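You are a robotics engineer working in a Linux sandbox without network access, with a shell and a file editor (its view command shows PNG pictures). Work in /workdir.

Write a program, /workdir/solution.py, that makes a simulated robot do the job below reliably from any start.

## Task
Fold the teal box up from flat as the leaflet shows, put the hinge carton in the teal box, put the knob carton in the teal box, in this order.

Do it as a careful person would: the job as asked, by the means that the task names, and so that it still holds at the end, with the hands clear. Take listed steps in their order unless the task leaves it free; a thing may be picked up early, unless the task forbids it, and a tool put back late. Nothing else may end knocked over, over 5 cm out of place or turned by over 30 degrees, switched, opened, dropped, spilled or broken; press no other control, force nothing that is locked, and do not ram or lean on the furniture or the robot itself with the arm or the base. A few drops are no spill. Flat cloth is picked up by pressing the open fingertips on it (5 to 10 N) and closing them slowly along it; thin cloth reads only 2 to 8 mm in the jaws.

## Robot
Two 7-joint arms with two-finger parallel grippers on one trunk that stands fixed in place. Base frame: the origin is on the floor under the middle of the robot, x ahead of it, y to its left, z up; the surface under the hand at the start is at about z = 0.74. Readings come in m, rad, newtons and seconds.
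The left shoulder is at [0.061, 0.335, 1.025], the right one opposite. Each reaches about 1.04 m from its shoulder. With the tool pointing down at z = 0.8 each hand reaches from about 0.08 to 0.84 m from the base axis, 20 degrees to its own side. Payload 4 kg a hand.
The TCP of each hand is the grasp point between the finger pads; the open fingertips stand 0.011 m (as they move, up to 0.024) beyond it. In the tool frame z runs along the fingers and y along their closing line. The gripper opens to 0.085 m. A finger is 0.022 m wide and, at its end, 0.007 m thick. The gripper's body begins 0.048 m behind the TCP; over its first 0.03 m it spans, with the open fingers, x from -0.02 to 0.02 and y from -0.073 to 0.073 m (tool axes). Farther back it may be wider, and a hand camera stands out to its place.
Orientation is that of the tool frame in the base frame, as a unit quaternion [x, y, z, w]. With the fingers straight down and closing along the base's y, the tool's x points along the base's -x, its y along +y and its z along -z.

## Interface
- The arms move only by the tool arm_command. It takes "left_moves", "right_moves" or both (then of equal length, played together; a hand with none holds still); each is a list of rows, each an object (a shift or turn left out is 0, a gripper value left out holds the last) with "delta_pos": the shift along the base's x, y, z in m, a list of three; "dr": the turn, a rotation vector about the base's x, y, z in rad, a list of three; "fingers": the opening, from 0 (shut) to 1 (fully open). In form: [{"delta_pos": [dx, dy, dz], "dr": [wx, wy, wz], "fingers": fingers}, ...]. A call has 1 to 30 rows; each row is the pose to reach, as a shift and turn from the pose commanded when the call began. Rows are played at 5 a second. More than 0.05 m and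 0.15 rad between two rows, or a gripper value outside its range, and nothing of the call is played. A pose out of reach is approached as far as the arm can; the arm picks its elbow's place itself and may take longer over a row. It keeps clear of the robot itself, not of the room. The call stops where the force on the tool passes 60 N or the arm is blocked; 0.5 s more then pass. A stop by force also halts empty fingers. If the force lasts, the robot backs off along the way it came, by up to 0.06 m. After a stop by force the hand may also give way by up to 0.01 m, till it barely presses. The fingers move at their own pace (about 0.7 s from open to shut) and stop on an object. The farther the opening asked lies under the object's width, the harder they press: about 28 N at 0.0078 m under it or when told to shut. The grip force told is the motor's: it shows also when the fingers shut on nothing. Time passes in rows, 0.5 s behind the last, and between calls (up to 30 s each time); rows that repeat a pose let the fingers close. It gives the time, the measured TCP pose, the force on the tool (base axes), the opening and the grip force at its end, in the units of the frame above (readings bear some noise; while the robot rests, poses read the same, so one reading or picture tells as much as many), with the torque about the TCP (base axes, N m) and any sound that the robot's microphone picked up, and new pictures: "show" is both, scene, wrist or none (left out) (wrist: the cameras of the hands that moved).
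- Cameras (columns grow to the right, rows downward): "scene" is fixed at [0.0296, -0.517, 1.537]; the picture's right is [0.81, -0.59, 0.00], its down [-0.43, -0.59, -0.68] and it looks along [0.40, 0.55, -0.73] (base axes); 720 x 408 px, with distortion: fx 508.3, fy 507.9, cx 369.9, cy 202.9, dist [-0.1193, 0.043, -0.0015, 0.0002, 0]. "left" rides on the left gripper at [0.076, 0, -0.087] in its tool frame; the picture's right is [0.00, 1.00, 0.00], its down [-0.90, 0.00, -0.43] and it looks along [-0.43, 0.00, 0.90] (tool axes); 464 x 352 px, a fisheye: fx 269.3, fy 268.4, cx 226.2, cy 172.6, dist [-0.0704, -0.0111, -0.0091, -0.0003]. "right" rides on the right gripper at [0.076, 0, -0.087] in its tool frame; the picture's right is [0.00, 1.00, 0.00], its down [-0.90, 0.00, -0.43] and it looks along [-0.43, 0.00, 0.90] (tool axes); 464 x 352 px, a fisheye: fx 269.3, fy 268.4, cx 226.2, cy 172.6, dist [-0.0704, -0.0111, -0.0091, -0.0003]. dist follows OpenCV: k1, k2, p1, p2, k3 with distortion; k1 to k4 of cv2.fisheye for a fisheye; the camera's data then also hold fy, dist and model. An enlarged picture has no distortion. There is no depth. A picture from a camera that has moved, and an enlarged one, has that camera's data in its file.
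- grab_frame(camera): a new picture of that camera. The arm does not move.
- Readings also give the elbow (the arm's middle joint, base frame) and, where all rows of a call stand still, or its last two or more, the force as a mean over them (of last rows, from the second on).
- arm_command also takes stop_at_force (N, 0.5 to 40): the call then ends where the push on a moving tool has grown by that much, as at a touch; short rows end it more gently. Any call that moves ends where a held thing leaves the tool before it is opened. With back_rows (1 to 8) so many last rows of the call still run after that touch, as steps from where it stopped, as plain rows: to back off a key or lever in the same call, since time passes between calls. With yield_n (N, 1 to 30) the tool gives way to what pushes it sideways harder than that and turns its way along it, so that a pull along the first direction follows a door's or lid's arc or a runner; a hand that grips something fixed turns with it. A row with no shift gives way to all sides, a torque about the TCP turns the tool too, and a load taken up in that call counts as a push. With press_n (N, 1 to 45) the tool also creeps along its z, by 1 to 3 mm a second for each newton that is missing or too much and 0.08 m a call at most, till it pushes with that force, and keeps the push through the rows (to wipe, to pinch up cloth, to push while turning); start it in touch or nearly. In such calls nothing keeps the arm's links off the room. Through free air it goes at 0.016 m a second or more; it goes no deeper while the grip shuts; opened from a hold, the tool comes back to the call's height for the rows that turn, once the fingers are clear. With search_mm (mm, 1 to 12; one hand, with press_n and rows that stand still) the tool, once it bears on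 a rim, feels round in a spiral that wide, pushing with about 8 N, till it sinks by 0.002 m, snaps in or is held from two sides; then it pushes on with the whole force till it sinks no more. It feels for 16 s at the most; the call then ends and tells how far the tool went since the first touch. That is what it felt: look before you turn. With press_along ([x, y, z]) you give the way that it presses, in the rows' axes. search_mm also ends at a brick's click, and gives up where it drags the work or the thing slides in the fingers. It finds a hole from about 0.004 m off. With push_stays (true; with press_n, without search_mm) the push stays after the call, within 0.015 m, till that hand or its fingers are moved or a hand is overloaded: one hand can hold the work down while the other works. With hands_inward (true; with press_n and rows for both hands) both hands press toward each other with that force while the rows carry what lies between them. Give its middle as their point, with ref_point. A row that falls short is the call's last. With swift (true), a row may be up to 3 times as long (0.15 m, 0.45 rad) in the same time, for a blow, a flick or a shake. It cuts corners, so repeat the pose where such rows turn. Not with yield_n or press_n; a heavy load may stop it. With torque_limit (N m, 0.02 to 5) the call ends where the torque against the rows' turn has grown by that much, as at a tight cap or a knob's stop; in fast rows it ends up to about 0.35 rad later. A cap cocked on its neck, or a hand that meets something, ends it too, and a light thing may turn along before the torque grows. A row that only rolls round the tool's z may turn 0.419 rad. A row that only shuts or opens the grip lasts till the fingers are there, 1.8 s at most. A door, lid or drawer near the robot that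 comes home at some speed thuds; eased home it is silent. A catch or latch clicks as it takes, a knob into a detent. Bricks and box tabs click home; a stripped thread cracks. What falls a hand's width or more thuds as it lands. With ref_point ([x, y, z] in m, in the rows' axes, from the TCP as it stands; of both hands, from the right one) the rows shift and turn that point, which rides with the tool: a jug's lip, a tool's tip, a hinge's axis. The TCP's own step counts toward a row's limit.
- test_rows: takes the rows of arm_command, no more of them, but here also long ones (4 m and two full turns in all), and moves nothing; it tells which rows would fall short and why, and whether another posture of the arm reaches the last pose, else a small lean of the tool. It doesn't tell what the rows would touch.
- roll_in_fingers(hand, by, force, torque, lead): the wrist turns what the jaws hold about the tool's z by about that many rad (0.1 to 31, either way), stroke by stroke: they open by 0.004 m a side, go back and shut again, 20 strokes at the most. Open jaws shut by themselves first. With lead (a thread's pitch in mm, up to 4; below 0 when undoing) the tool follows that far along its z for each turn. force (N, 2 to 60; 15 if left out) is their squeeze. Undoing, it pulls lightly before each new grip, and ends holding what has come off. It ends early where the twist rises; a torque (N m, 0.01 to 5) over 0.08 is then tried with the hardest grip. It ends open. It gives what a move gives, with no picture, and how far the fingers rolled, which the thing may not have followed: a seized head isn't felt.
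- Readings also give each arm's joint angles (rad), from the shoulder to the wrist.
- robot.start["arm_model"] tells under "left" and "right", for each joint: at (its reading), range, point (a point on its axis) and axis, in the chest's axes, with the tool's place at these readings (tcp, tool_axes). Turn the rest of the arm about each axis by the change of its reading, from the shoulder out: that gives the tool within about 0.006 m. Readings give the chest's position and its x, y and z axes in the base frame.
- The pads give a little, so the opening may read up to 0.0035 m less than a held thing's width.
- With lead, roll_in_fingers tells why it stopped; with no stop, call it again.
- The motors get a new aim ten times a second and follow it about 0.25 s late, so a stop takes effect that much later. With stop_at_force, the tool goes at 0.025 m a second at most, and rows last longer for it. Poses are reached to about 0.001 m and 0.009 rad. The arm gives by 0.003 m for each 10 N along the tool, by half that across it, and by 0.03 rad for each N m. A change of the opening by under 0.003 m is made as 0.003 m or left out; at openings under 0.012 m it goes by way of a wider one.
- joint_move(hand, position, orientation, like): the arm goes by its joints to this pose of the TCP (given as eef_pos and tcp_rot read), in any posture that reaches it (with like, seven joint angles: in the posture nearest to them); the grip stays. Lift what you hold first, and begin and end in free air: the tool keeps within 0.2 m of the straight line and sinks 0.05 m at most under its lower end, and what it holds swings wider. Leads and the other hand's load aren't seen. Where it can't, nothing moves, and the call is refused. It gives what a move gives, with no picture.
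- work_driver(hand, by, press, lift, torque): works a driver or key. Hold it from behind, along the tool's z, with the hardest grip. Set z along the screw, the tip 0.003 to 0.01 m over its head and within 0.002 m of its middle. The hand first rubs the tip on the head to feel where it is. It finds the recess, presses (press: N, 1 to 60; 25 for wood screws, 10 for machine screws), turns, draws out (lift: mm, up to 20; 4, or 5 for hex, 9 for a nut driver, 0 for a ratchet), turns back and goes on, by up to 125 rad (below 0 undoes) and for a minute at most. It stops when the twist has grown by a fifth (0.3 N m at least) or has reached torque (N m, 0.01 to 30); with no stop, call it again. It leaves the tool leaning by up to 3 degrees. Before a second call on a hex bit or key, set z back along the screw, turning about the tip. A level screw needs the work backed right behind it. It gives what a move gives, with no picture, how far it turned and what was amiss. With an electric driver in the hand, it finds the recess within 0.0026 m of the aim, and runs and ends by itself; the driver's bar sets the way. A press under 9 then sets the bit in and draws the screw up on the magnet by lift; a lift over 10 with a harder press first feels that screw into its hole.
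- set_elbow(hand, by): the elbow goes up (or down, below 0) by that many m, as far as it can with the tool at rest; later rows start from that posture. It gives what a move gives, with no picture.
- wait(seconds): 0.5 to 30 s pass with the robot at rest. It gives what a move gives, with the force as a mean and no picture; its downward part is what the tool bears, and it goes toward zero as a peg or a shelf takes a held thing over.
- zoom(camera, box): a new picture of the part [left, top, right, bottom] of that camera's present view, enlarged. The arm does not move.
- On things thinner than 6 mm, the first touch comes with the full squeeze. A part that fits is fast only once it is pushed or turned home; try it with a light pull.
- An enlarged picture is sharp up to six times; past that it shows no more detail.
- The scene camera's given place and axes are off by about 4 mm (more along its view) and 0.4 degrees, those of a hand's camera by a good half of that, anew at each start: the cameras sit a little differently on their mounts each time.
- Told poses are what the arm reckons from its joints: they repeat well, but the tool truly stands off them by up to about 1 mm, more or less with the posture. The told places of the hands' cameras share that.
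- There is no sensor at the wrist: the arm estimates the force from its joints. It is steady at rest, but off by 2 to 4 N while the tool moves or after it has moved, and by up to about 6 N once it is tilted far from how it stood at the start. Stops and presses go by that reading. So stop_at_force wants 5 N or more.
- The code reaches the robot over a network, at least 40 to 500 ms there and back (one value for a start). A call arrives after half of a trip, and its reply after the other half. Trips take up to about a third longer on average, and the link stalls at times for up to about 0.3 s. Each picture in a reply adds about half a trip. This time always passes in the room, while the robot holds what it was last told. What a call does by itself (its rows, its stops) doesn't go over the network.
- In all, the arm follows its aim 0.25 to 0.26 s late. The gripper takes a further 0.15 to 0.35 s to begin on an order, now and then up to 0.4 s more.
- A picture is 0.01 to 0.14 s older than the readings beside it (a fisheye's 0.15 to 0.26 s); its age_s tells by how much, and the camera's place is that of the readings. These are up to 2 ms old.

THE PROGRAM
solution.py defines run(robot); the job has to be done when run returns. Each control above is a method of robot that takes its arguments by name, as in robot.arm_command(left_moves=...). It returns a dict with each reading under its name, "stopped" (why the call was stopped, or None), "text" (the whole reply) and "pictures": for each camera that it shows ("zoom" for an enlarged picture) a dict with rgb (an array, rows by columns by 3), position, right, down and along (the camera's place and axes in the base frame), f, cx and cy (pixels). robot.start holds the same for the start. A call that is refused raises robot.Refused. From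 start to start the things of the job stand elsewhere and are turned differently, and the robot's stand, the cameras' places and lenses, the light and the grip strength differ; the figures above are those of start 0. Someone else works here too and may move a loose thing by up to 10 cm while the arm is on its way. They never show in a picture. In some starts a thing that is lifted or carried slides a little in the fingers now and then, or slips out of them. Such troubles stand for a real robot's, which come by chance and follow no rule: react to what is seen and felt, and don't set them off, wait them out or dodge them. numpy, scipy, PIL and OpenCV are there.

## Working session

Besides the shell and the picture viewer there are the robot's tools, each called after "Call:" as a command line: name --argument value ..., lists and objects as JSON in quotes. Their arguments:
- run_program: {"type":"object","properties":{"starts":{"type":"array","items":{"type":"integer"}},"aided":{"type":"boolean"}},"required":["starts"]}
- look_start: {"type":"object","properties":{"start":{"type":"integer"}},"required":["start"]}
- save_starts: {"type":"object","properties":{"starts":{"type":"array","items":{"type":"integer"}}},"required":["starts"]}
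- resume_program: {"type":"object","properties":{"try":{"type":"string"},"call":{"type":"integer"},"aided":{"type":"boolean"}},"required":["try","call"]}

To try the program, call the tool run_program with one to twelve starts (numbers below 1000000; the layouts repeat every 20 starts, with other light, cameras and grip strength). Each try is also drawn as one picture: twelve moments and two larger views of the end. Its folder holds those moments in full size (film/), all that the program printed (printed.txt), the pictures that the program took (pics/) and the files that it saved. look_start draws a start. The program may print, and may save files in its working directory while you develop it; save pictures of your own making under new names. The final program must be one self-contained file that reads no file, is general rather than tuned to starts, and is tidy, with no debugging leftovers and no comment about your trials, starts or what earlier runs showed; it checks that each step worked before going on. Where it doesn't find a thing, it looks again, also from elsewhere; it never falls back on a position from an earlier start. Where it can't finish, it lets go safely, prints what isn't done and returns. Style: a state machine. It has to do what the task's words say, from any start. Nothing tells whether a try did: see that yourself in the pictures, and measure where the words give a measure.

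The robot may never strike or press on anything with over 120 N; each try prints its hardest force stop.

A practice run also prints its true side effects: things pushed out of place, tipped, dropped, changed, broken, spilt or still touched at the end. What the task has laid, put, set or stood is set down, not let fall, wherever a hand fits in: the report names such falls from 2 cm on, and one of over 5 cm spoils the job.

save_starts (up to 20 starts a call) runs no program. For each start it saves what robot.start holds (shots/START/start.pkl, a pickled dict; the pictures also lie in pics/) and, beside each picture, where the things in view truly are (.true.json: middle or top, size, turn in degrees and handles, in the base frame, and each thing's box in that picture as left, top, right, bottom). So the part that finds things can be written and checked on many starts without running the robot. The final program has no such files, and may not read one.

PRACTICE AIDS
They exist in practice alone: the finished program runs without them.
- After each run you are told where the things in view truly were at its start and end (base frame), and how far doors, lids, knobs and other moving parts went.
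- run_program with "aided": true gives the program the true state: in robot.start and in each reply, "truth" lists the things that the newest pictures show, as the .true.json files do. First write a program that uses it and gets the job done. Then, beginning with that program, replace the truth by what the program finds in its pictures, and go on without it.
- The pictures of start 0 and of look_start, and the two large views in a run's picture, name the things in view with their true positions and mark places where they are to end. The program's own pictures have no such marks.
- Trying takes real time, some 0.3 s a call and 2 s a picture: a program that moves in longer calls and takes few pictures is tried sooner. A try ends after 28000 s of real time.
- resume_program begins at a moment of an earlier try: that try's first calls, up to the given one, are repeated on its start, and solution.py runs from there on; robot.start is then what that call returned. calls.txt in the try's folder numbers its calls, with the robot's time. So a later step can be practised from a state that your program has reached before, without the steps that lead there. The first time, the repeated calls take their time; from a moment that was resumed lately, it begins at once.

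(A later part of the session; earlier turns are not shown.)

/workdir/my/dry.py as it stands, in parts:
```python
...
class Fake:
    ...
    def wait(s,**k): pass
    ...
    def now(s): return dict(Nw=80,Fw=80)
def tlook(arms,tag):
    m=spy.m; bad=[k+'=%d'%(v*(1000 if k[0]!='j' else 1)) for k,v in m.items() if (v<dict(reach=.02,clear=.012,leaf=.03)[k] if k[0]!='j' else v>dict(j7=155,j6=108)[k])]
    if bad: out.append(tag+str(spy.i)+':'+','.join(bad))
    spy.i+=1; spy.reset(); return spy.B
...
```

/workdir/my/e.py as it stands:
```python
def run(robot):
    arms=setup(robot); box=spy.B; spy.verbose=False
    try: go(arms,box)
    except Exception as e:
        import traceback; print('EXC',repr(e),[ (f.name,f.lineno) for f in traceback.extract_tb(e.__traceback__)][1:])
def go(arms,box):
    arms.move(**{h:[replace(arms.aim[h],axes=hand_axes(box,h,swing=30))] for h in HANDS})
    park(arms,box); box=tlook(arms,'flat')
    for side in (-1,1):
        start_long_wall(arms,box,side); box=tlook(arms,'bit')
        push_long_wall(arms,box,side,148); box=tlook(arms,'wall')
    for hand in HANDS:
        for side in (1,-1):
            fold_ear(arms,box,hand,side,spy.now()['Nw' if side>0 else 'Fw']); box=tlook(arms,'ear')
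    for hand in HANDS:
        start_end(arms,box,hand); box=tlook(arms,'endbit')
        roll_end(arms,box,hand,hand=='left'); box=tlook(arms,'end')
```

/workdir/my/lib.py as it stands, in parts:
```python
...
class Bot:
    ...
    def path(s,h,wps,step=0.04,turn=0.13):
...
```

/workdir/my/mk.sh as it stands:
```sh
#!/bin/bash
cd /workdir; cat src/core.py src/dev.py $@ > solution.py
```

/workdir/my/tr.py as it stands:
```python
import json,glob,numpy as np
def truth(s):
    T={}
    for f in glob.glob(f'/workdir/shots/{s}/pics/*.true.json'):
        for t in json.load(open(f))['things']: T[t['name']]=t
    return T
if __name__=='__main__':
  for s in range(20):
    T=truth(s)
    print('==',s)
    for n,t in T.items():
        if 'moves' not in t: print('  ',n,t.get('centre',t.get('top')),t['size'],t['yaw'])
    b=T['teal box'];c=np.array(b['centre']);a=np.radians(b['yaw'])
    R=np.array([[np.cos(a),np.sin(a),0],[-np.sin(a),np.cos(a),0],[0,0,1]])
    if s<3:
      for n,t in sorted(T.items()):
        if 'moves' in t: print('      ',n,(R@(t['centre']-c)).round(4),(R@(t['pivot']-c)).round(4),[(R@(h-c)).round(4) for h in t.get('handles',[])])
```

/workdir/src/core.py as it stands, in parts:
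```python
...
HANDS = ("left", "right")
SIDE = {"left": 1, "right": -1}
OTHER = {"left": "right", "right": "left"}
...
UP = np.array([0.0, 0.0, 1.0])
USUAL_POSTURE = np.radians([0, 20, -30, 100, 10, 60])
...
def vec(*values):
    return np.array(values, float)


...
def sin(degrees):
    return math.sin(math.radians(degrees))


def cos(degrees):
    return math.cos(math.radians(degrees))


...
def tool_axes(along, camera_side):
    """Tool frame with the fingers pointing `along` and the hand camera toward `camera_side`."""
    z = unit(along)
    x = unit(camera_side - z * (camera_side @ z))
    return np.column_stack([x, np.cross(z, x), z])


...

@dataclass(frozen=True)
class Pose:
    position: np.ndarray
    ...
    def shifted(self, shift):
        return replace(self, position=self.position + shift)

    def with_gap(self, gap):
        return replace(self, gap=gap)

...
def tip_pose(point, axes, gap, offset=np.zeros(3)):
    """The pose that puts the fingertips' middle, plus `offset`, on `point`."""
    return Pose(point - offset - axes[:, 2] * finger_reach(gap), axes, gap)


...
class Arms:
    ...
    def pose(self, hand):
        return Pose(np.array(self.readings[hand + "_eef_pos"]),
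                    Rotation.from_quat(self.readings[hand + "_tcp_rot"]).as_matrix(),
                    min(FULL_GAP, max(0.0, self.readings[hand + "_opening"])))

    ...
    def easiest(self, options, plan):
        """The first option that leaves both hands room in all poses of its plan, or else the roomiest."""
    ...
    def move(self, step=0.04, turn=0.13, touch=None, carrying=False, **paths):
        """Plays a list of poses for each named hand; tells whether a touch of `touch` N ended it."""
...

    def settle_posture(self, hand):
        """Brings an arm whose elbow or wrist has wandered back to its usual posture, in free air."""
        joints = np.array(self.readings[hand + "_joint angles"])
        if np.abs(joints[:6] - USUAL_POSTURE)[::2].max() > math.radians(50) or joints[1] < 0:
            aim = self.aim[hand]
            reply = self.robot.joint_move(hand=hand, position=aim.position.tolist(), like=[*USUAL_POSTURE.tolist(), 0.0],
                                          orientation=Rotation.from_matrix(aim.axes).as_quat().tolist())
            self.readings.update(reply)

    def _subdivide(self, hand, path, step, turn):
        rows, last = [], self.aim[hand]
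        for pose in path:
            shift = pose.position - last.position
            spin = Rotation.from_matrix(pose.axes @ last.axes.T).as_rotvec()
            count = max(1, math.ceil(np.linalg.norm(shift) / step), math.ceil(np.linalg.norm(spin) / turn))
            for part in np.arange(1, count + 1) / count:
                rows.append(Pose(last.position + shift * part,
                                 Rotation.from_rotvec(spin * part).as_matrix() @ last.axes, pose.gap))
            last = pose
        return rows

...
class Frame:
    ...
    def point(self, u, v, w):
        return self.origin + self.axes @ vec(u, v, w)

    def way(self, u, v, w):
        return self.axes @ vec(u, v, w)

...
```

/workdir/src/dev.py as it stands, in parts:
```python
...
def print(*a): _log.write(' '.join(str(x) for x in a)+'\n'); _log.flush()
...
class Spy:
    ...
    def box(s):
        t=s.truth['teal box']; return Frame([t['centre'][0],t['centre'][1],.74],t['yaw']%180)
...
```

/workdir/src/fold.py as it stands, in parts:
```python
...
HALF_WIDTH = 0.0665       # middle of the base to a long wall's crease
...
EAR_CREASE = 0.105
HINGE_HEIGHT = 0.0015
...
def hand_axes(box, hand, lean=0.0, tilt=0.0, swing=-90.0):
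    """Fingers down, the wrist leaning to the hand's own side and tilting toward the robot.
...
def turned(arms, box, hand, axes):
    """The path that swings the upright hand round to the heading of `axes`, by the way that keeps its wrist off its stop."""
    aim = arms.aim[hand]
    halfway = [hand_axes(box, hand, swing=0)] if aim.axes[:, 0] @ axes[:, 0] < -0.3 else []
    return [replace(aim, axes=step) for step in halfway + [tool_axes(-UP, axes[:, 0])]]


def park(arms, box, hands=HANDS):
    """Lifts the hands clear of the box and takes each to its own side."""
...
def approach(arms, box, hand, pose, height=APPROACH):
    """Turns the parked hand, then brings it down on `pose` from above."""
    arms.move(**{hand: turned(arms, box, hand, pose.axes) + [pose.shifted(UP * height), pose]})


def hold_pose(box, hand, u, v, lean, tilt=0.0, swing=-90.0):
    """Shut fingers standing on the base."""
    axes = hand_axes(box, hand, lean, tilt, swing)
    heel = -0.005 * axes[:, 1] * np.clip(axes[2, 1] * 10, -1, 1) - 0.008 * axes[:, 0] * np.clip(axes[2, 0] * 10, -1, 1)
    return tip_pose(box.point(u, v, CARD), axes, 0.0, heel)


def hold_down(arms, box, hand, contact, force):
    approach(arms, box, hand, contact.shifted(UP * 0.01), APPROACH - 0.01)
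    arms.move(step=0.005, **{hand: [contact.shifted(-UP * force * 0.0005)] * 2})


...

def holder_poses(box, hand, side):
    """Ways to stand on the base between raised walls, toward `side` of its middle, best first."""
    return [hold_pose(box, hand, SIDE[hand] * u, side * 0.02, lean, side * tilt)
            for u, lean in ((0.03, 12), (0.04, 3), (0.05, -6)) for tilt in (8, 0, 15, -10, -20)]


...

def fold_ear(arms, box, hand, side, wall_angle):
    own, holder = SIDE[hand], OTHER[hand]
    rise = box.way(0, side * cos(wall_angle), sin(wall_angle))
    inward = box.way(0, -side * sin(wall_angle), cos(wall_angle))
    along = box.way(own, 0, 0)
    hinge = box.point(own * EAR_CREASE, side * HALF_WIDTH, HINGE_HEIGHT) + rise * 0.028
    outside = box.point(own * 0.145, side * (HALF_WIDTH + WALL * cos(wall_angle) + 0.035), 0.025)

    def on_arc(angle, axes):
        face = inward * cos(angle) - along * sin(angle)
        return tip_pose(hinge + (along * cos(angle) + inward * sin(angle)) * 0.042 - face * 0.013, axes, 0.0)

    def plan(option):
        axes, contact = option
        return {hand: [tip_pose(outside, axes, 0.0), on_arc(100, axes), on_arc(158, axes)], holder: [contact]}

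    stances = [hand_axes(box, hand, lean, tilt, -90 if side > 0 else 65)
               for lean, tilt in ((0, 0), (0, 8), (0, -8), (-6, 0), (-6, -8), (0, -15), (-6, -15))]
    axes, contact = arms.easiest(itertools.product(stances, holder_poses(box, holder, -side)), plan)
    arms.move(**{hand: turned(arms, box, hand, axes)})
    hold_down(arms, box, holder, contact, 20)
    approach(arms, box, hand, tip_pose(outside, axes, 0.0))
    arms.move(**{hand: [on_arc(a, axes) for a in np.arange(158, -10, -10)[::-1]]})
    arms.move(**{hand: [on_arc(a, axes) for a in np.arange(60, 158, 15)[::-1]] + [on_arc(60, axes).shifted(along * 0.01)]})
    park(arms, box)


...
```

```bash
cd /workdir
cat my/dry.py
```

```text
import sys,pickle,os,glob,builtins; sys.path.insert(0,'/workdir/my'); os.makedirs('/tmp/dry',exist_ok=True); os.chdir('/tmp/dry')
exec(''.join(open('/workdir/'+f).read() for f in ('src/core.py','src/dev.py','src/fold.py','my/e.py')))
from tr import truth
LEAF={0:(.781,.004,-92),3:(.798,.02,-102),7:(.859,-.151,-104),9:(.722,-.061,-82),13:(.723,-.162,-87)}
def wristinfo(arms,h,P,sw=35):
    m=arms.model[h]; sh,el,wr=(np.array(m['point'][j]) for j in (1,3,5)); a,b=np.linalg.norm(el-sh),np.linalg.norm(wr-el)
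    S=sh+[0,0,1.025]; W=P.position-P.axes[:,2]*np.linalg.norm(m['tcp']-wr); d=np.linalg.norm(W-S); e=(W-S)/d
    x=(a*a-b*b+d*d)/(2*d); r=math.sqrt(max(0,a*a-x*x)); up=unit(UP-e*e[2]); out=np.cross(up,e)*SIDE[h]
    E=S+e*x+r*(up*cos(sw)+out*sin(sw)); f=unit(W-E); j6=math.degrees(math.acos(f@P.axes[:,2])); q=f@P.axes
    return j6,math.degrees(math.atan2(-q[1]*SIDE[h],q[0]))
class Fake:
    Refused=Exception
    def __init__(s,k):
        s.start=pickle.load(open(f'/workdir/shots/{k}/start.pkl','rb')); s.T=truth(k); s.r={a:b for a,b in s.start.items() if a!='pictures'}; s.reset()
        L=s.T.get('leaflet'); L=(*L['centre'][:2],L['yaw']) if L else LEAF.get(k); s.leaf=None
        if L:
            F=Frame([L[0],L[1],.74],L[2]%180); s.leaf=np.array([F.point(u,.0965-w*.577,w) for u in np.linspace(-.21,.21,22) for w in np.linspace(0,.265,14)])
        for h in HANDS: s.r[h+'_joint angles']=[*USUAL_POSTURE,0]
    def reset(s): s.m=dict(reach=9,clear=9,leaf=9,j7=0,j6=0)
    def arm_command(s,**kw):
        n=len(kw.get('left_moves') or kw.get('right_moves')); P={}
        for i in sorted(set(list(range(0,n,3))+[n-1])):
            for h in HANDS:
                m=kw.get(h+'_moves'); A=s.arms.aim[h]
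                P[h]=A if m is None else Pose(A.position+m[i]['delta_pos'],Rotation.from_rotvec(m[i]['dr']).as_matrix()@A.axes,m[i]['fingers']*.085)
                if m:
                    j6,j7=wristinfo(s.arms,h,P[h]); s.m['reach']=min(s.m['reach'],s.arms.reach_margin(h,P[h])); s.m['j6']=max(s.m['j6'],j6)
                    if j6>30: s.m['j7']=max(s.m['j7'],abs(j7))
                    if s.leaf is not None: s.m['leaf']=min(s.m['leaf'],hand_dist(P[h],s.leaf))
            s.m['clear']=min(s.m['clear'],clear(*[P[h].shifted(UP*max(0,.743-P[h].tip()[2])) for h in HANDS]))
        for h in HANDS: s.r.update({h+'_eef_pos':P[h].position,h+'_tcp_rot':Rotation.from_matrix(P[h].axes).as_quat(),h+'_opening':P[h].gap})
        s.k=getattr(s,'k',0)+1
        for h in HANDS: s.r[h+'_contact_force']=-P[h].axes[:,2]*0 if P[h].tip()[2]>.748 else 30*unit((P[h].tip()-s.B.origin)*[1,1,0])
        return dict(s.r,stopped=None,text='click')
    def wait(s,**k): pass
    def ang(s,*a): pass
    def now(s): return dict(Nw=80,Fw=80)
def tlook(arms,tag):
    m=spy.m; bad=[k+'=%d'%(v*(1000 if k[0]!='j' else 1)) for k,v in m.items() if (v<dict(reach=.02,clear=.012,leaf=.03)[k] if k[0]!='j' else v>dict(j7=155,j6=108)[k])]
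    if bad: out.append(tag+str(spy.i)+':'+','.join(bad))
    spy.i+=1; spy.reset(); return spy.B
def one(k):
    global spy,out
    spy=Fake(k); arms=spy.arms=Arms(spy); t=spy.T['teal box']; spy.B=Frame([*t['centre'][:2],.74],t['yaw']%180); spy.i=0; out=[]
    go(arms,spy.B); return '%d %s %s'%(k,'' if spy.leaf is not None else '(noleaf)',' '.join(out))+' tilts %s'%[(e.side,e.tilt) for e in [End.choose(arms,spy.B,h) for h in HANDS]]
if __name__=='__main__':
    import multiprocessing as mp
    for l in mp.Pool().map(one,[int(a) for a in sys.argv[1:]] or range(20)): builtins.print(l)
```

```bash
cd /workdir && python3 - <<'E'
s=open('src/fold.py').read()
a=s.index('def fold_ear('); b=s.index('@dataclass(frozen=True)\nclass End')
s=s[:a]+'''def fold_ear(arms, box, hand, side, wall_angle, propped):
    """Sweeps an ear inward with shut fingers.

    Till its other ear props it, a wall tips in under a high push and the ear digs into the floor,
    so the fingers then begin slanted and low.
    """
    own, holder = SIDE[hand], OTHER[hand]
    rise = box.way(0, side * cos(wall_angle), sin(wall_angle))
    inward = box.way(0, -side * sin(wall_angle), cos(wall_angle))
    along = box.way(own, 0, 0)
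    hinge = box.point(own * EAR_CREASE, side * HALF_WIDTH, HINGE_HEIGHT)
    swing = -45 if propped and side < 0 else -90

    def on_arc(angle, lean, tilt):
        low = 0.0 if propped else np.interp(angle, (25, 70), (1, 0))
        axes = hand_axes(box, hand, lean + low * (20 - lean), tilt + low * (4 * side - tilt), swing)
        face = inward * cos(angle) - along * sin(angle)
        spot = hinge + rise * (0.028 - 0.012 * low) + (along * cos(angle) + inward * sin(angle)) * (0.042 + 0.006 * low)
        return tip_pose(spot - face * 0.013, axes, 0.0)

    def plan(option):
        stance, contact = option
        outside = on_arc(0, *stance).shifted(box.way(0, side * (0.022 + 0.04 * max(0.0, cos(wall_angle))), 0))
        return {hand: [outside, on_arc(100, *stance), on_arc(158, *stance)], holder: [contact]}

    stances = ((0, 0), (0, 8), (0, -8), (-6, 0), (-6, 8), (-6, -8), (0, -15), (-6, -15))
    stance, contact = arms.easiest(itertools.product(stances, holder_poses(box, holder, -side)), plan)
    outside = plan((stance, contact))[hand][0]
    arms.move(**{hand: turned(arms, box, hand, outside.axes)})
    hold_down(arms, box, holder, contact, 30)
    approach(arms, box, hand, outside)
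    arms.move(**{hand: [on_arc(a, *stance) for a in np.arange(158, -10, -10)[::-1]]})
    arms.move(**{hand: [on_arc(a, *stance) for a in np.arange(70, 158, 15)[::-1]] + [on_arc(70, *stance).shifted(along * 0.015)]})
    park(arms, box)


'''+s[b:]
open('src/fold.py','w').write(s)
s=open('src/core.py').read()
a=s.index('    def settle_posture('); b=s.index('    def _subdivide')
s=s[:a]+'''    def swing_to(self, hand, pose):
        """Takes the hand to `pose` by the arm's joints, in its usual posture and through free air."""
        reply = self.robot.joint_move(hand=hand, position=pose.position.tolist(), like=[*USUAL_POSTURE.tolist(), 0.0],
                                      orientation=Rotation.from_matrix(pose.axes).as_quat().tolist())
        self.readings.update(reply)
        self.aim[hand] = pose.with_gap(self.aim[hand].gap)

    def settle_posture(self, hand):
        """Brings an arm whose elbow or wrist has wandered back to its usual posture."""
        joints = np.array(self.readings[hand + "_joint angles"])
        if np.abs(joints[:6] - USUAL_POSTURE)[::2].max() > math.radians(50) or joints[1] < 0:
            self.swing_to(hand, self.aim[hand])

'''+s[b:]
open('src/core.py','w').write(s)
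s=open('my/e.py').read()
s=s.replace("    arms.move(**{h:[replace(arms.aim[h],axes=hand_axes(box,h,swing=30))] for h in HANDS})\n","    for h in HANDS: arms.swing_to(h,replace(arms.aim[h],axes=tool_axes(-UP,vec(1,0,0))))\n")
s=s.replace('''    for hand in HANDS:
        for side in (1,-1):
            fold_ear(arms,box,hand,side,spy.now()['Nw' if side>0 else 'Fw']); box=tlook(arms,'ear')
''','''    farther='left' if box.axes[0,0]>0 else 'right'
    for hand,side,propped in ((farther,1,False),(OTHER[farther],-1,False),(OTHER[farther],1,True),(farther,-1,True)):
        fold_ear(arms,box,hand,side,spy.now().get('Nw' if side>0 else 'Fw',80),propped); box=tlook(arms,'ear')
''')
open('my/e.py','w').write(s)
s=open('my/dry.py').read()
s=s.replace("    def wait(s,**k): pass\n","    def wait(s,**k): pass\n    def joint_move(s,hand,position,orientation,like):\n        s.r.update({hand+'_eef_pos':position,hand+'_tcp_rot':orientation}); return dict(s.r)\n")
open('my/dry.py','w').write(s)
E
time python3 my/dry.py
```

```text
0  ear8:clear=9,leaf=25,j7=166 endbit9:leaf=28,j7=156 end10:j7=156 tilts [(-1, 10), (1, 10)]
1 (noleaf) bit1:j7=177 tilts [(1, 0), (1, 0)]
2  bit1:leaf=27,j7=165 wall2:leaf=25 ear6:leaf=9 tilts [(1, 0), (-1, 10)]
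3  ear8:leaf=16 tilts [(1, 0), (-1, 10)]
4  bit1:j7=179 tilts [(1, 0), (1, 0)]
5 (noleaf) bit1:j7=176 tilts [(1, 0), (1, 0)]
6  bit1:j7=156 ear8:leaf=16 tilts [(-1, 10), (-1, 10)]
7  ear8:clear=7 tilts [(-1, 10), (-1, 10)]
8 (noleaf)  tilts [(-1, 10), (-1, 10)]
9  wall4:j7=179 ear6:reach=-27 ear7:reach=18,j7=169 ear8:j7=170 endbit9:j7=179 end10:j7=179 end12:clear=9 tilts [(-1, 10), (1, 32)]
10 (noleaf) bit1:j7=169 tilts [(1, 0), (-1, 10)]
11  bit1:j7=157 tilts [(1, 0), (1, 0)]
12 (noleaf) bit1:j7=164 tilts [(1, 0), (-1, 10)]
13  bit1:j7=177 tilts [(1, 0), (1, 0)]
14  bit1:j7=155 tilts [(1, 0), (-1, 10)]
15  bit1:leaf=25,j7=170 wall2:leaf=29 tilts [(1, 0), (-1, 10)]
16 (noleaf) bit1:clear=11 tilts [(-1, 10), (-1, 10)]
17  bit1:j7=172 ear5:reach=12 tilts [(1, 0), (1, 0)]
18  ear8:leaf=11 tilts [(-1, 10), (1, 0)]
19 (noleaf)  tilts [(-1, 10), (-1, 10)]
real	0m15.918s
user	0m28.364s
sys	0m0.662s
```

```bash
cd /workdir && python3 - <<'E'
import sys; sys.path.insert(0,'my')
import numpy as np
from tr import truth
LEAF={0:(.781,.004,-92),3:(.798,.02,-102),7:(.859,-.151,-104),9:(.722,-.061,-82),13:(.723,-.162,-87)}
P=np.array([(a*u,b*v) for a in(1,-1) for b in(1,-1) for u,v in((.242,.06),(.165,.118),(.105,.13))])
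for s in range(20):
    T=truth(s); b=T['teal box']; L=T.get('leaflet'); L=(*L['centre'][:2],L['yaw']) if L else LEAF.get(s)
    y=np.radians(b['yaw']%180); R=np.array([[np.cos(y),np.sin(y)],[-np.sin(y),np.cos(y)]]); Q=P@R+b['centre'][:2]
    o='%2d box %.3f %.3f %3d maxx %.3f'%(s,*b['centre'][:2],b['yaw']%180,Q[:,0].max())
    if L:
        a=np.radians(L[2]%180); u=np.array([np.cos(a),np.sin(a)]); v=np.array([-u[1],u[0]]); foot=np.array(L[:2])+v*.0765
        F=foot+np.linspace(-.21,.21,43)[:,None]*u
        o+=' leaf %.3f %.3f %3d  dx %.3f dy %.3f gap %.3f planegap %.3f'%(*L[:2],L[2]%180,L[0]-b['centre'][0],L[1]-b['centre'][1],np.linalg.norm(F[:,None]-Q,axis=2).min(),((Q-foot)@v).min())
    print(o)
E
```

```text
 0 box 0.465 -0.081  47 maxx 0.674 leaf 0.781 0.004  88  dx 0.316 dy 0.085 gap 0.032 planegap 0.032
 1 box 0.441 0.046  75 maxx 0.598
 2 box 0.441 0.123  83 maxx 0.583 leaf 0.717 0.064  80  dx 0.276 dy -0.059 gap 0.070 planegap 0.070
 3 box 0.482 -0.005 119 maxx 0.665 leaf 0.798 0.020  78  dx 0.316 dy 0.025 gap 0.030 planegap 0.023
 4 box 0.414 0.021  81 maxx 0.559 leaf 0.712 0.171  87  dx 0.298 dy 0.150 gap 0.073 planegap 0.073
 5 box 0.443 0.008  81 maxx 0.588
 6 box 0.562 0.113  61 maxx 0.745 leaf 0.856 0.092  90  dx 0.294 dy -0.021 gap 0.034 planegap 0.034
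 7 box 0.575 -0.023  64 maxx 0.753 leaf 0.859 -0.151  76  dx 0.284 dy -0.128 gap 0.080 planegap 0.080
 8 box 0.563 -0.080  83 maxx 0.705
 9 box 0.376 -0.121  50 maxx 0.578 leaf 0.722 -0.061  98  dx 0.346 dy 0.060 gap 0.055 planegap 0.054
10 box 0.437 0.115  79 maxx 0.585
11 box 0.419 -0.039 107 maxx 0.580 leaf 0.721 0.005 101  dx 0.302 dy 0.044 gap 0.088 planegap 0.088
12 box 0.435 0.080  93 maxx 0.570
13 box 0.391 0.001  77 maxx 0.543 leaf 0.723 -0.162  93  dx 0.332 dy -0.163 gap 0.099 planegap 0.088
14 box 0.415 0.087 106 maxx 0.574 leaf 0.716 0.034  85  dx 0.301 dy -0.053 gap 0.059 planegap 0.059
15 box 0.444 0.089  81 maxx 0.589 leaf 0.730 0.145  85  dx 0.286 dy 0.056 gap 0.067 planegap 0.067
16 box 0.549 0.048  69 maxx 0.718
17 box 0.388 0.079  93 maxx 0.523 leaf 0.711 0.206  97  dx 0.323 dy 0.127 gap 0.123 planegap 0.123
18 box 0.507 -0.044  67 maxx 0.680 leaf 0.788 -0.075  91  dx 0.281 dy -0.031 gap 0.029 planegap 0.029
19 box 0.546 0.067  80 maxx 0.692
```

```bash
cd /workdir && python3 - <<'E'
s=open('src/fold.py').read()
s=s.replace('''def holder_poses(box, hand, side):
    """Ways to stand on the base between raised walls, toward `side` of its middle, best first."""
    return [hold_pose(box, hand, SIDE[hand] * u, side * 0.02, lean, side * tilt)
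''','''def holder_poses(box, hand, side, farther=0.0):
    """Ways to stand on the base between raised walls, toward `side` of its middle, best first."""
    return [hold_pose(box, hand, SIDE[hand] * (u + farther), side * (0.02 + farther / 4), lean, side * tilt)
''')
s=s.replace('''    swing = -45 if propped and side < 0 else -90

    def on_arc(angle, lean, tilt):
        low = 0.0 if propped else np.interp(angle, (25, 70), (1, 0))
        axes = hand_axes(box, hand, lean + low * (20 - lean), tilt + low * (4 * side - tilt), swing)
''','''    swing = -90 if side > 0 else 65 if propped else 90

    def on_arc(angle, stance, slant):
        low = 0.0 if propped else np.interp(angle, (25, 70), (1, 0))
        axes = hand_axes(box, hand, *(vec(*stance) * (1 - low) + vec(*slant) * vec(1, side) * low), swing)
''')
s=s.replace('''    stances = ((0, 0), (0, 8), (0, -8), (-6, 0), (-6, 8), (-6, -8), (0, -15), (-6, -15))
    stance, contact = arms.easiest(itertools.product(stances, holder_poses(box, holder, -side)), plan)
''','''    stances = itertools.product(((0, 0), (0, 8), (0, -8), (-6, 0), (-6, -8), (0, -15), (-6, -15)), ((20, 4), (15, 12), (8, 20)))
    stance, contact = arms.easiest(itertools.product(stances, holder_poses(box, holder, -side, 0.025 * (side < 0))), plan)
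''')
s=s.replace("    hold_down(arms, box, holder, contact, 30)\n    approach(arms, box, hand, outside)","    hold_down(arms, box, holder, contact, 35)\n    approach(arms, box, hand, outside)")
open('src/fold.py','w').write(s)
s=open('my/e.py').read()
s=s.replace("((farther,1,False),(OTHER[farther],-1,False),(OTHER[farther],1,True),(farther,-1,True))","((OTHER[farther],-1,False),(farther,-1,True),(farther,1,False),(OTHER[farther],1,True))")
open('my/e.py','w').write(s)
E
time python3 my/dry.py
```

```text
0  ear6:j7=163 endbit9:leaf=28,j7=156 end10:j7=156 tilts [(-1, 10), (1, 10)]
1 (noleaf) bit1:j7=177 tilts [(1, 0), (1, 0)]
2  bit1:leaf=27,j7=165 wall2:leaf=25 tilts [(1, 0), (-1, 10)]
3  ear6:leaf=25 tilts [(1, 0), (-1, 10)]
4  bit1:j7=179 tilts [(1, 0), (1, 0)]
5 (noleaf) bit1:j7=176 tilts [(1, 0), (1, 0)]
6  bit1:j7=156 ear6:leaf=29,j7=158 tilts [(-1, 10), (-1, 10)]
7   tilts [(-1, 10), (-1, 10)]
8 (noleaf) ear5:j7=163 tilts [(-1, 10), (-1, 10)]
9  wall4:j7=179 ear8:reach=19,j7=157 endbit9:j7=179 end10:j7=179 end12:clear=9 tilts [(-1, 10), (1, 32)]
10 (noleaf) bit1:j7=169 tilts [(1, 0), (-1, 10)]
11  bit1:j7=157 tilts [(1, 0), (1, 0)]
12 (noleaf) bit1:j7=164 ear5:j7=159 tilts [(1, 0), (-1, 10)]
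13  bit1:j7=177 tilts [(1, 0), (1, 0)]
14  bit1:j7=155 tilts [(1, 0), (-1, 10)]
15  bit1:leaf=25,j7=170 wall2:leaf=29 tilts [(1, 0), (-1, 10)]
16 (noleaf) bit1:clear=11 tilts [(-1, 10), (-1, 10)]
17  bit1:j7=172 ear5:j7=156 ear7:reach=12 tilts [(1, 0), (1, 0)]
18  ear6:leaf=22 tilts [(-1, 10), (1, 0)]
19 (noleaf)  tilts [(-1, 10), (-1, 10)]
real	0m18.405s
user	0m33.430s
sys	0m0.728s
```

```bash
cd /workdir && my/mk.sh src/fold.py my/e.py
```

```text
(no output)
```

Call:
run_program --starts '[0,7,9,6]' --aided true

```text
start 0: the program ran to its end; ended at 394 s after 201 calls; force stops 1, the hardest at 61 N; side effects: kit box left back ear is still touched; picture: runs/041_start0/film.png
truly, at the start (base frame, m): teal box middle [0.465, -0.081, 0.741], turned 47.0 degrees; hinge carton middle [0.482, 0.276, 0.754], turned 142.0 degrees; teal box inside top [0.462, -0.079, 0.743], turned 47.0 degrees; knob carton middle [0.379, -0.346, 0.754], turned -152.0 degrees; teal box left front ear middle [0.444, -0.246, 0.741], turned to 0.0 degrees (shut 90.0, open 0.0); teal box left wall top middle [0.346, -0.209, 0.741], turned to 0.0 degrees (shut 90.0, open 0.0); teal box left outer wall middle [0.37, -0.184, 0.741], turned to 0.0 degrees (shut 90.0, open 0.0); teal box left inner wall middle [0.323, -0.234, 0.741], turned to 0.0 degrees (shut 90.0, open 0.0); teal box right back ear middle [0.486, 0.083, 0.741], turned to 0.0 degrees (shut 90.0, open 0.0); teal box front wall middle [0.537, -0.148, 0.741], turned to 0.0 degrees (shut 90.0, open 0.0); teal box back wall middle [0.393, -0.014, 0.741], turned to 0.0 degrees (shut 90.0, open 0.0); teal box right outer wall middle [0.561, 0.021, 0.741], turned to 0.0 degrees (shut 90.0,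 open 0.0); teal box right wall top middle [0.584, 0.047, 0.741], turned to 0.0 degrees (shut 90.0, open 0.0); teal box right inner wall middle [0.608, 0.072, 0.741], turned to 0.0 degrees (shut 90.0, open 0.0); teal box left back ear middle [0.302, -0.114, 0.741], turned to 0.0 degrees (shut 90.0, open 0.0); teal box right front ear middle [0.628, -0.049, 0.741], turned to 0.0 degrees (shut 90.0, open 0.0)
truly, at the end (base frame, m): teal box middle [0.469, -0.078, 0.741], turned 47.0 degrees; hinge carton middle [0.482, 0.276, 0.754], turned 142.0 degrees; teal box inside top [0.467, -0.075, 0.743], turned 47.0 degrees; knob carton middle [0.379, -0.346, 0.754], turned -152.0 degrees; teal box left back ear middle [0.371, -0.131, 0.772], turned to 87.6 degrees (shut 90.0, open 0.0); teal box left front ear middle [0.421, -0.184, 0.771], turned to 79.0 degrees (shut 90.0, open 0.0); teal box left outer wall middle [0.375, -0.181, 0.743], turned to 2.9 degrees (shut 90.0, open 0.0); teal box left wall top middle [0.351, -0.206, 0.745], turned to -1.3 degrees (shut 90.0, open 0.0); teal box left inner wall middle [0.33, -0.23, 0.758], turned to 23.7 degrees (shut 90.0, open 0.0); teal box back wall middle [0.421, -0.033, 0.773], turned to 90.1 degrees (shut 90.0, open 0.0); teal box front wall middle [0.518, -0.123, 0.773], turned to 91.2 degrees (shut 90.0, open 0.0); teal box right wall top middle [0.541, -0.001, 0.805], turned to 86.5 degrees (shut 90.0, open 0.0); teal box right inner wall middle [0.538, -0.004, 0.774], turned to 92.9 degrees (shut 90.0, open 0.0); teal box right outer wall middle [0.543, 0.002, 0.773], turned to 89.6 degrees (shut 90.0, open 0.0); leaflet middle [0.781, 0.004, 0.873], turned -92.0 degrees
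truly, parts that move: teal box left front ear turns from 90 (shut) to 0 (open) degrees: 0 at the start, -20.4 to 156.1 on the way, 79 at the end; teal box left wall top turns from 90 (shut) to 0 (open) degrees: 0 at the start, -1.5 to 13.1 on the way, -1.3 at the end; teal box left outer wall turns from 90 (shut) to 0 (open) degrees: 0 at the start, 0 to 4 on the way, 2.9 at the end; teal box left inner wall turns from 90 (shut) to 0 (open) degrees: 0 at the start, 0 to 53.1 on the way, 23.7 at the end; teal box right back ear turns from 90 (shut) to 0 (open) degrees: 0 at the start, -20.9 to 155.6 on the way, 89.6 at the end; teal box front wall turns from 90 (shut) to 0 (open) degrees: 0 at the start, 0 to 143.8 on the way, 91.2 at the end; teal box back wall turns from 90 (shut) to 0 (open) degrees: 0 at the start, 0 to 143.9 on the way, 90.1 at the end; teal box right outer wall turns from 90 (shut) to 0 (open) degrees: 0 at the start, 0 to 91.4 on the way, 89.6 at the end

start 7: the program ran to its end; ended at 447 s after 217 calls; force stops 0; side effects: none; picture: runs/041_start7/film.png
truly, at the start (base frame, m): teal box middle [0.575, -0.023, 0.741], turned 64.0 degrees; hinge carton middle [0.582, 0.307, 0.754], turned -123.0 degrees; teal box inside top [0.572, -0.021, 0.743], turned 64.0 degrees; knob carton middle [0.457, -0.455, 0.754], turned 162.0 degrees; teal box left front ear middle [0.604, -0.187, 0.741], turned to 0.0 degrees (shut 90.0, open 0.0); teal box left inner wall middle [0.484, -0.211, 0.741], turned to 0.0 degrees (shut 90.0, open 0.0); teal box left wall top middle [0.499, -0.18, 0.741], turned to 0.0 degrees (shut 90.0, open 0.0); teal box left outer wall middle [0.514, -0.149, 0.741], turned to 0.0 degrees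 (shut 90.0, open 0.0); teal box left back ear middle [0.429, -0.102, 0.741], turned to 0.0 degrees (shut 90.0, open 0.0); teal box back wall middle [0.487, 0.02, 0.741], turned to 0.0 degrees (shut 90.0, open 0.0); teal box right back ear middle [0.547, 0.14, 0.741], turned to 0.0 degrees (shut 90.0, open 0.0); teal box front wall middle [0.664, -0.066, 0.741], turned to 0.0 degrees (shut 90.0, open 0.0); leaflet middle [0.859, -0.151, 0.873], turned -104.0 degrees; teal box right outer wall middle [0.636, 0.103, 0.741], turned to 0.0 degrees (shut 90.0, open 0.0); teal box right wall top middle [0.651, 0.134, 0.741], turned to 0.0 degrees (shut 90.0, open 0.0); teal box right inner wall middle [0.666, 0.165, 0.741], turned to 0.0 degrees (shut 90.0, open 0.0)
truly, at the end (base frame, m): teal box middle [0.587, -0.016, 0.741], turned 58.0 degrees; hinge carton middle [0.582, 0.307, 0.754], turned -123.0 degrees; teal box inside top [0.584, -0.013, 0.743], turned 58.0 degrees; knob carton middle [0.457, -0.455, 0.754], turned 162.0 degrees; teal box right wall top middle [0.643, 0.073, 0.805], turned to 79.4 degrees (shut 90.0, open 0.0); teal box right outer wall middle [0.645, 0.076, 0.773], turned to 89.7 degrees (shut 90.0, open 0.0); teal box right inner wall middle [0.641, 0.07, 0.775], turned to 99.9 degrees (shut 90.0, open 0.0); teal box left front ear middle [0.559, -0.128, 0.771], turned to 79.6 degrees (shut 90.0, open 0.0); teal box left inner wall middle [0.477, -0.189, 0.761], turned to 26.8 degrees (shut 90.0, open 0.0); teal box left back ear middle [0.499, -0.088, 0.771], turned to 83.6 degrees (shut 90.0, open 0.0); teal box left wall top middle [0.494, -0.163, 0.745], turned to -0.9 degrees (shut 90.0, open 0.0); teal box left outer wall middle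 [0.512, -0.134, 0.743], turned to 3.3 degrees (shut 90.0, open 0.0); teal box back wall middle [0.531, 0.02, 0.773], turned to 91.2 degrees (shut 90.0, open 0.0); teal box front wall middle [0.643, -0.051, 0.773], turned to 90.7 degrees (shut 90.0, open 0.0); leaflet middle [0.859, -0.151, 0.873], turned -104.0 degrees
truly, parts that move: teal box left front ear turns from 90 (shut) to 0 (open) degrees: 0 at the start, -16.8 to 154.8 on the way, 79.6 at the end; teal box left inner wall turns from 90 (shut) to 0 (open) degrees: 0 at the start, 0 to 58.3 on the way, 26.8 at the end; teal box left wall top turns from 90 (shut) to 0 (open) degrees: 0 at the start, -1.5 to 11.4 on the way, -0.9 at the end; teal box left outer wall turns from 90 (shut) to 0 (open) degrees: 0 at the start, 0 to 3.7 on the way, 3.3 at the end; teal box left back ear turns from 90 (shut) to 0 (open) degrees: 0 at the start, -14.8 to 163.8 on the way, 83.6 at the end; teal box back wall turns from 90 (shut) to 0 (open) degrees: 0 at the start, 0 to 142 on the way, 91.2 at the end; teal box right back ear turns from 90 (shut) to 0 (open) degrees: 0 at the start, -14.8 to 154.9 on the way, 89.6 at the end; teal box front wall turns from 90 (shut) to 0 (open) degrees: 0 at the start, 0 to 142.4 on the way, 90.7 at the end

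start 9: the program ran to its end; ended at 387 s after 203 calls; force stops 1, the hardest at 68 N; side effects: kit box right front ear is still touched; picture: runs/041_start9/film.png
truly, at the start (base frame, m): teal box middle [0.376, -0.121, 0.741], turned -130.0 degrees; hinge carton middle [0.273, 0.245, 0.754], turned 158.0 degrees; teal box inside top [0.379, -0.123, 0.743], turned -130.0 degrees; knob carton middle [0.554, -0.412, 0.754], turned 138.0 degrees; teal box right back ear middle [0.363, -0.286, 0.741], turned to 0.0 degrees (shut 90.0, open 0.0); teal box left front ear middle [0.389, 0.045, 0.741], turned to 0.0 degrees (shut 90.0, open 0.0); teal box back wall middle [0.451, -0.184, 0.741], turned to 0.0 degrees (shut 90.0, open 0.0); teal box left outer wall middle [0.467, -0.014, 0.741], turned to 0.0 degrees (shut 90.0, open 0.0); teal box front wall middle [0.301, -0.057, 0.741], turned to 0.0 degrees (shut 90.0, open 0.0); teal box left wall top middle [0.489, 0.013, 0.741], turned to 0.0 degrees (shut 90.0, open 0.0); teal box left inner wall middle [0.511, 0.039, 0.741], turned to 0.0 degrees (shut 90.0, open 0.0); teal box left back ear middle [0.537, -0.08, 0.741], turned to 0.0 degrees (shut 90.0, open 0.0); teal box right outer wall middle [0.286, -0.228, 0.741], turned to 0.0 degrees (shut 90.0, open 0.0); teal box right wall top middle [0.264, -0.254, 0.741], turned to 0.0 degrees (shut 90.0, open 0.0); leaflet middle [0.722, -0.061, 0.873], turned -82.0 degrees; teal box right inner wall middle [0.241, -0.281, 0.741], turned to 0.0 degrees (shut 90.0, open 0.0)
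truly, at the end (base frame, m): teal box middle [0.376, -0.113, 0.741], turned -125.0 degrees; hinge carton middle [0.273, 0.245, 0.754], turned 158.0 degrees; teal box inside top [0.379, -0.115, 0.743], turned -125.0 degrees; knob carton middle [0.554, -0.412, 0.754], turned 138.0 degrees; teal box right front ear middle [0.283, -0.181, 0.772], turned to 83.1 degrees (shut 90.0, open 0.0); teal box right outer wall middle [0.296, -0.228, 0.744], turned to 4.2 degrees (shut 90.0, open 0.0); teal box right back ear middle [0.342, -0.226, 0.771], turned to 75.7 degrees (shut 90.0, open 0.0); teal box right wall top middle [0.276, -0.256, 0.746], turned to 0.1 degrees (shut 90.0, open 0.0); teal box right inner wall middle [0.259, -0.281, 0.762], turned to 24.8 degrees (shut 90.0, open 0.0); teal box front wall middle [0.321, -0.075, 0.773], turned to 89.5 degrees (shut 90.0, open 0.0); teal box back wall middle [0.43, -0.151, 0.773], turned to 91.1 degrees (shut 90.0, open 0.0); teal box left wall top middle [0.436, -0.027, 0.805], turned to 85.7 degrees (shut 90.0, open 0.0); teal box left inner wall middle [0.433, -0.03, 0.774], turned to 93.6 degrees (shut 90.0, open 0.0); teal box left outer wall middle [0.438, -0.024, 0.773], turned to 89.6 degrees (shut 90.0, open 0.0); leaflet middle [0.722, -0.061, 0.873], turned -82.0 degrees
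truly, parts that move: teal box right back ear turns from 90 (shut) to 0 (open) degrees: 0 at the start, -23.4 to 156.1 on the way, 75.7 at the end; teal box left front ear turns from 90 (shut) to 0 (open) degrees: 0 at the start, -12.3 to 154.8 on the way, 89.6 at the end; teal box back wall turns from 90 (shut) to 0 (open) degrees: 0 at the start, 0 to 144.8 on the way, 91.1 at the end; teal box left outer wall turns from 90 (shut) to 0 (open) degrees: 0 at the start, 0 to 90.5 on the way, 89.6 at the end; teal box front wall turns from 90 (shut) to 0 (open) degrees: 0 at the start, 0 to 140.8 on the way, 89.5 at the end; teal box left wall top turns from 90 (shut) to 0 (open) degrees: 0 at the start, -0.4 to 86.9 on the way, 85.7 at the end; teal box left inner wall turns from 90 (shut) to 0 (open) degrees: 0 at the start, 0 to 133.2 on the way, 93.6 at the end; teal box left back ear turns from 90 (shut) to 0 (open) degrees: 0 at the start, -23.4 to 155.6 on the way, 89.6 at the end

start 6: the program ran to its end; ended at 499 s after 220 calls; force stops 0; side effects: none; picture: runs/041_start6/film.png
truly, at the start (base frame, m): teal box middle [0.562, 0.113, 0.741], turned -119.0 degrees; hinge carton middle [0.572, 0.388, 0.754], turned -83.0 degrees; teal box inside top [0.565, 0.111, 0.743], turned -119.0 degrees; knob carton middle [0.686, -0.31, 0.754], turned 40.0 degrees; teal box left front ear middle [0.543, 0.278, 0.741], turned to 0.0 degrees (shut 90.0, open 0.0); teal box left outer wall middle [0.63, 0.236, 0.741], turned to 0.0 degrees (shut 90.0, open 0.0); teal box left wall top middle [0.647, 0.266, 0.741], turned to 0.0 degrees (shut 90.0, open 0.0); teal box front wall middle [0.476, 0.161, 0.741], turned to 0.0 degrees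 (shut 90.0, open 0.0); teal box left inner wall middle [0.663, 0.296, 0.741], turned to 0.0 degrees (shut 90.0, open 0.0); teal box left back ear middle [0.712, 0.184, 0.741], turned to 0.0 degrees (shut 90.0, open 0.0); teal box back wall middle [0.647, 0.066, 0.741], turned to 0.0 degrees (shut 90.0, open 0.0); teal box right front ear middle [0.412, 0.042, 0.741], turned to 0.0 degrees (shut 90.0, open 0.0); teal box right outer wall middle [0.494, -0.009, 0.741], turned to 0.0 degrees (shut 90.0, open 0.0); teal box right wall top middle [0.477, -0.04, 0.741], turned to 0.0 degrees (shut 90.0, open 0.0); leaflet middle [0.856, 0.092, 0.873], turned -90.0 degrees; teal box right back ear middle [0.581, -0.052, 0.741], turned to 0.0 degrees (shut 90.0, open 0.0)
truly, at the end (base frame, m): teal box middle [0.583, 0.124, 0.741], turned -121.0 degrees; hinge carton middle [0.572, 0.388, 0.754], turned -83.0 degrees; teal box inside top [0.586, 0.122, 0.743], turned -121.0 degrees; knob carton middle [0.686, -0.31, 0.754], turned 40.0 degrees; teal box left wall top middle [0.637, 0.215, 0.805], turned to 82.0 degrees (shut 90.0, open 0.0); teal box right inner wall middle [0.48, -0.05, 0.768], turned to 28.5 degrees (shut 90.0, open 0.0); teal box left outer wall middle [0.638, 0.218, 0.773], turned to 89.6 degrees (shut 90.0, open 0.0); teal box left inner wall middle [0.635, 0.212, 0.774], turned to 97.3 degrees (shut 90.0, open 0.0); teal box right back ear middle [0.559, 0.011, 0.771], turned to 80.1 degrees (shut 90.0, open 0.0); teal box right wall top middle [0.494, -0.026, 0.749], turned to 1.1 degrees (shut 90.0, open 0.0); teal box right outer wall middle [0.512, 0.004, 0.745], turned to 6.8 degrees (shut 90.0, open 0.0); teal box left front ear middle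 [0.568, 0.29, 0.742], turned to 0.9 degrees (shut 90.0, open 0.0); teal box right front ear middle [0.431, 0.057, 0.742], turned to 0.4 degrees (shut 90.0, open 0.0); teal box back wall middle [0.64, 0.091, 0.773], turned to 90.7 degrees (shut 90.0, open 0.0); teal box front wall middle [0.499, 0.174, 0.742], turned to 0.7 degrees (shut 90.0, open 0.0); leaflet middle [0.856, 0.092, 0.873], turned -90.0 degrees
truly, parts that move: teal box left front ear turns from 90 (shut) to 0 (open) degrees: 0 at the start, 0 to 1.2 on the way, 0.9 at the end; teal box left outer wall turns from 90 (shut) to 0 (open) degrees: 0 at the start, 0 to 90.6 on the way, 89.6 at the end; teal box left wall top turns from 90 (shut) to 0 (open) degrees: 0 at the start, -0.1 to 83.3 on the way, 82 at the end; teal box front wall turns from 90 (shut) to 0 (open) degrees: 0 at the start, 0 to 0.8 on the way, 0.7 at the end; teal box left inner wall turns from 90 (shut) to 0 (open) degrees: 0 at the start, 0 to 124.1 on the way, 97.3 at the end; teal box left back ear turns from 90 (shut) to 0 (open) degrees: 0 at the start, -16.8 to 157 on the way, 89.6 at the end; teal box back wall turns from 90 (shut) to 0 (open) degrees: 0 at the start, 0 to 142.4 on the way, 90.7 at the end; teal box right front ear turns from 90 (shut) to 0 (open) degrees: 0 at the start, 0 to 0.6 on the way, 0.4 at the end
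```

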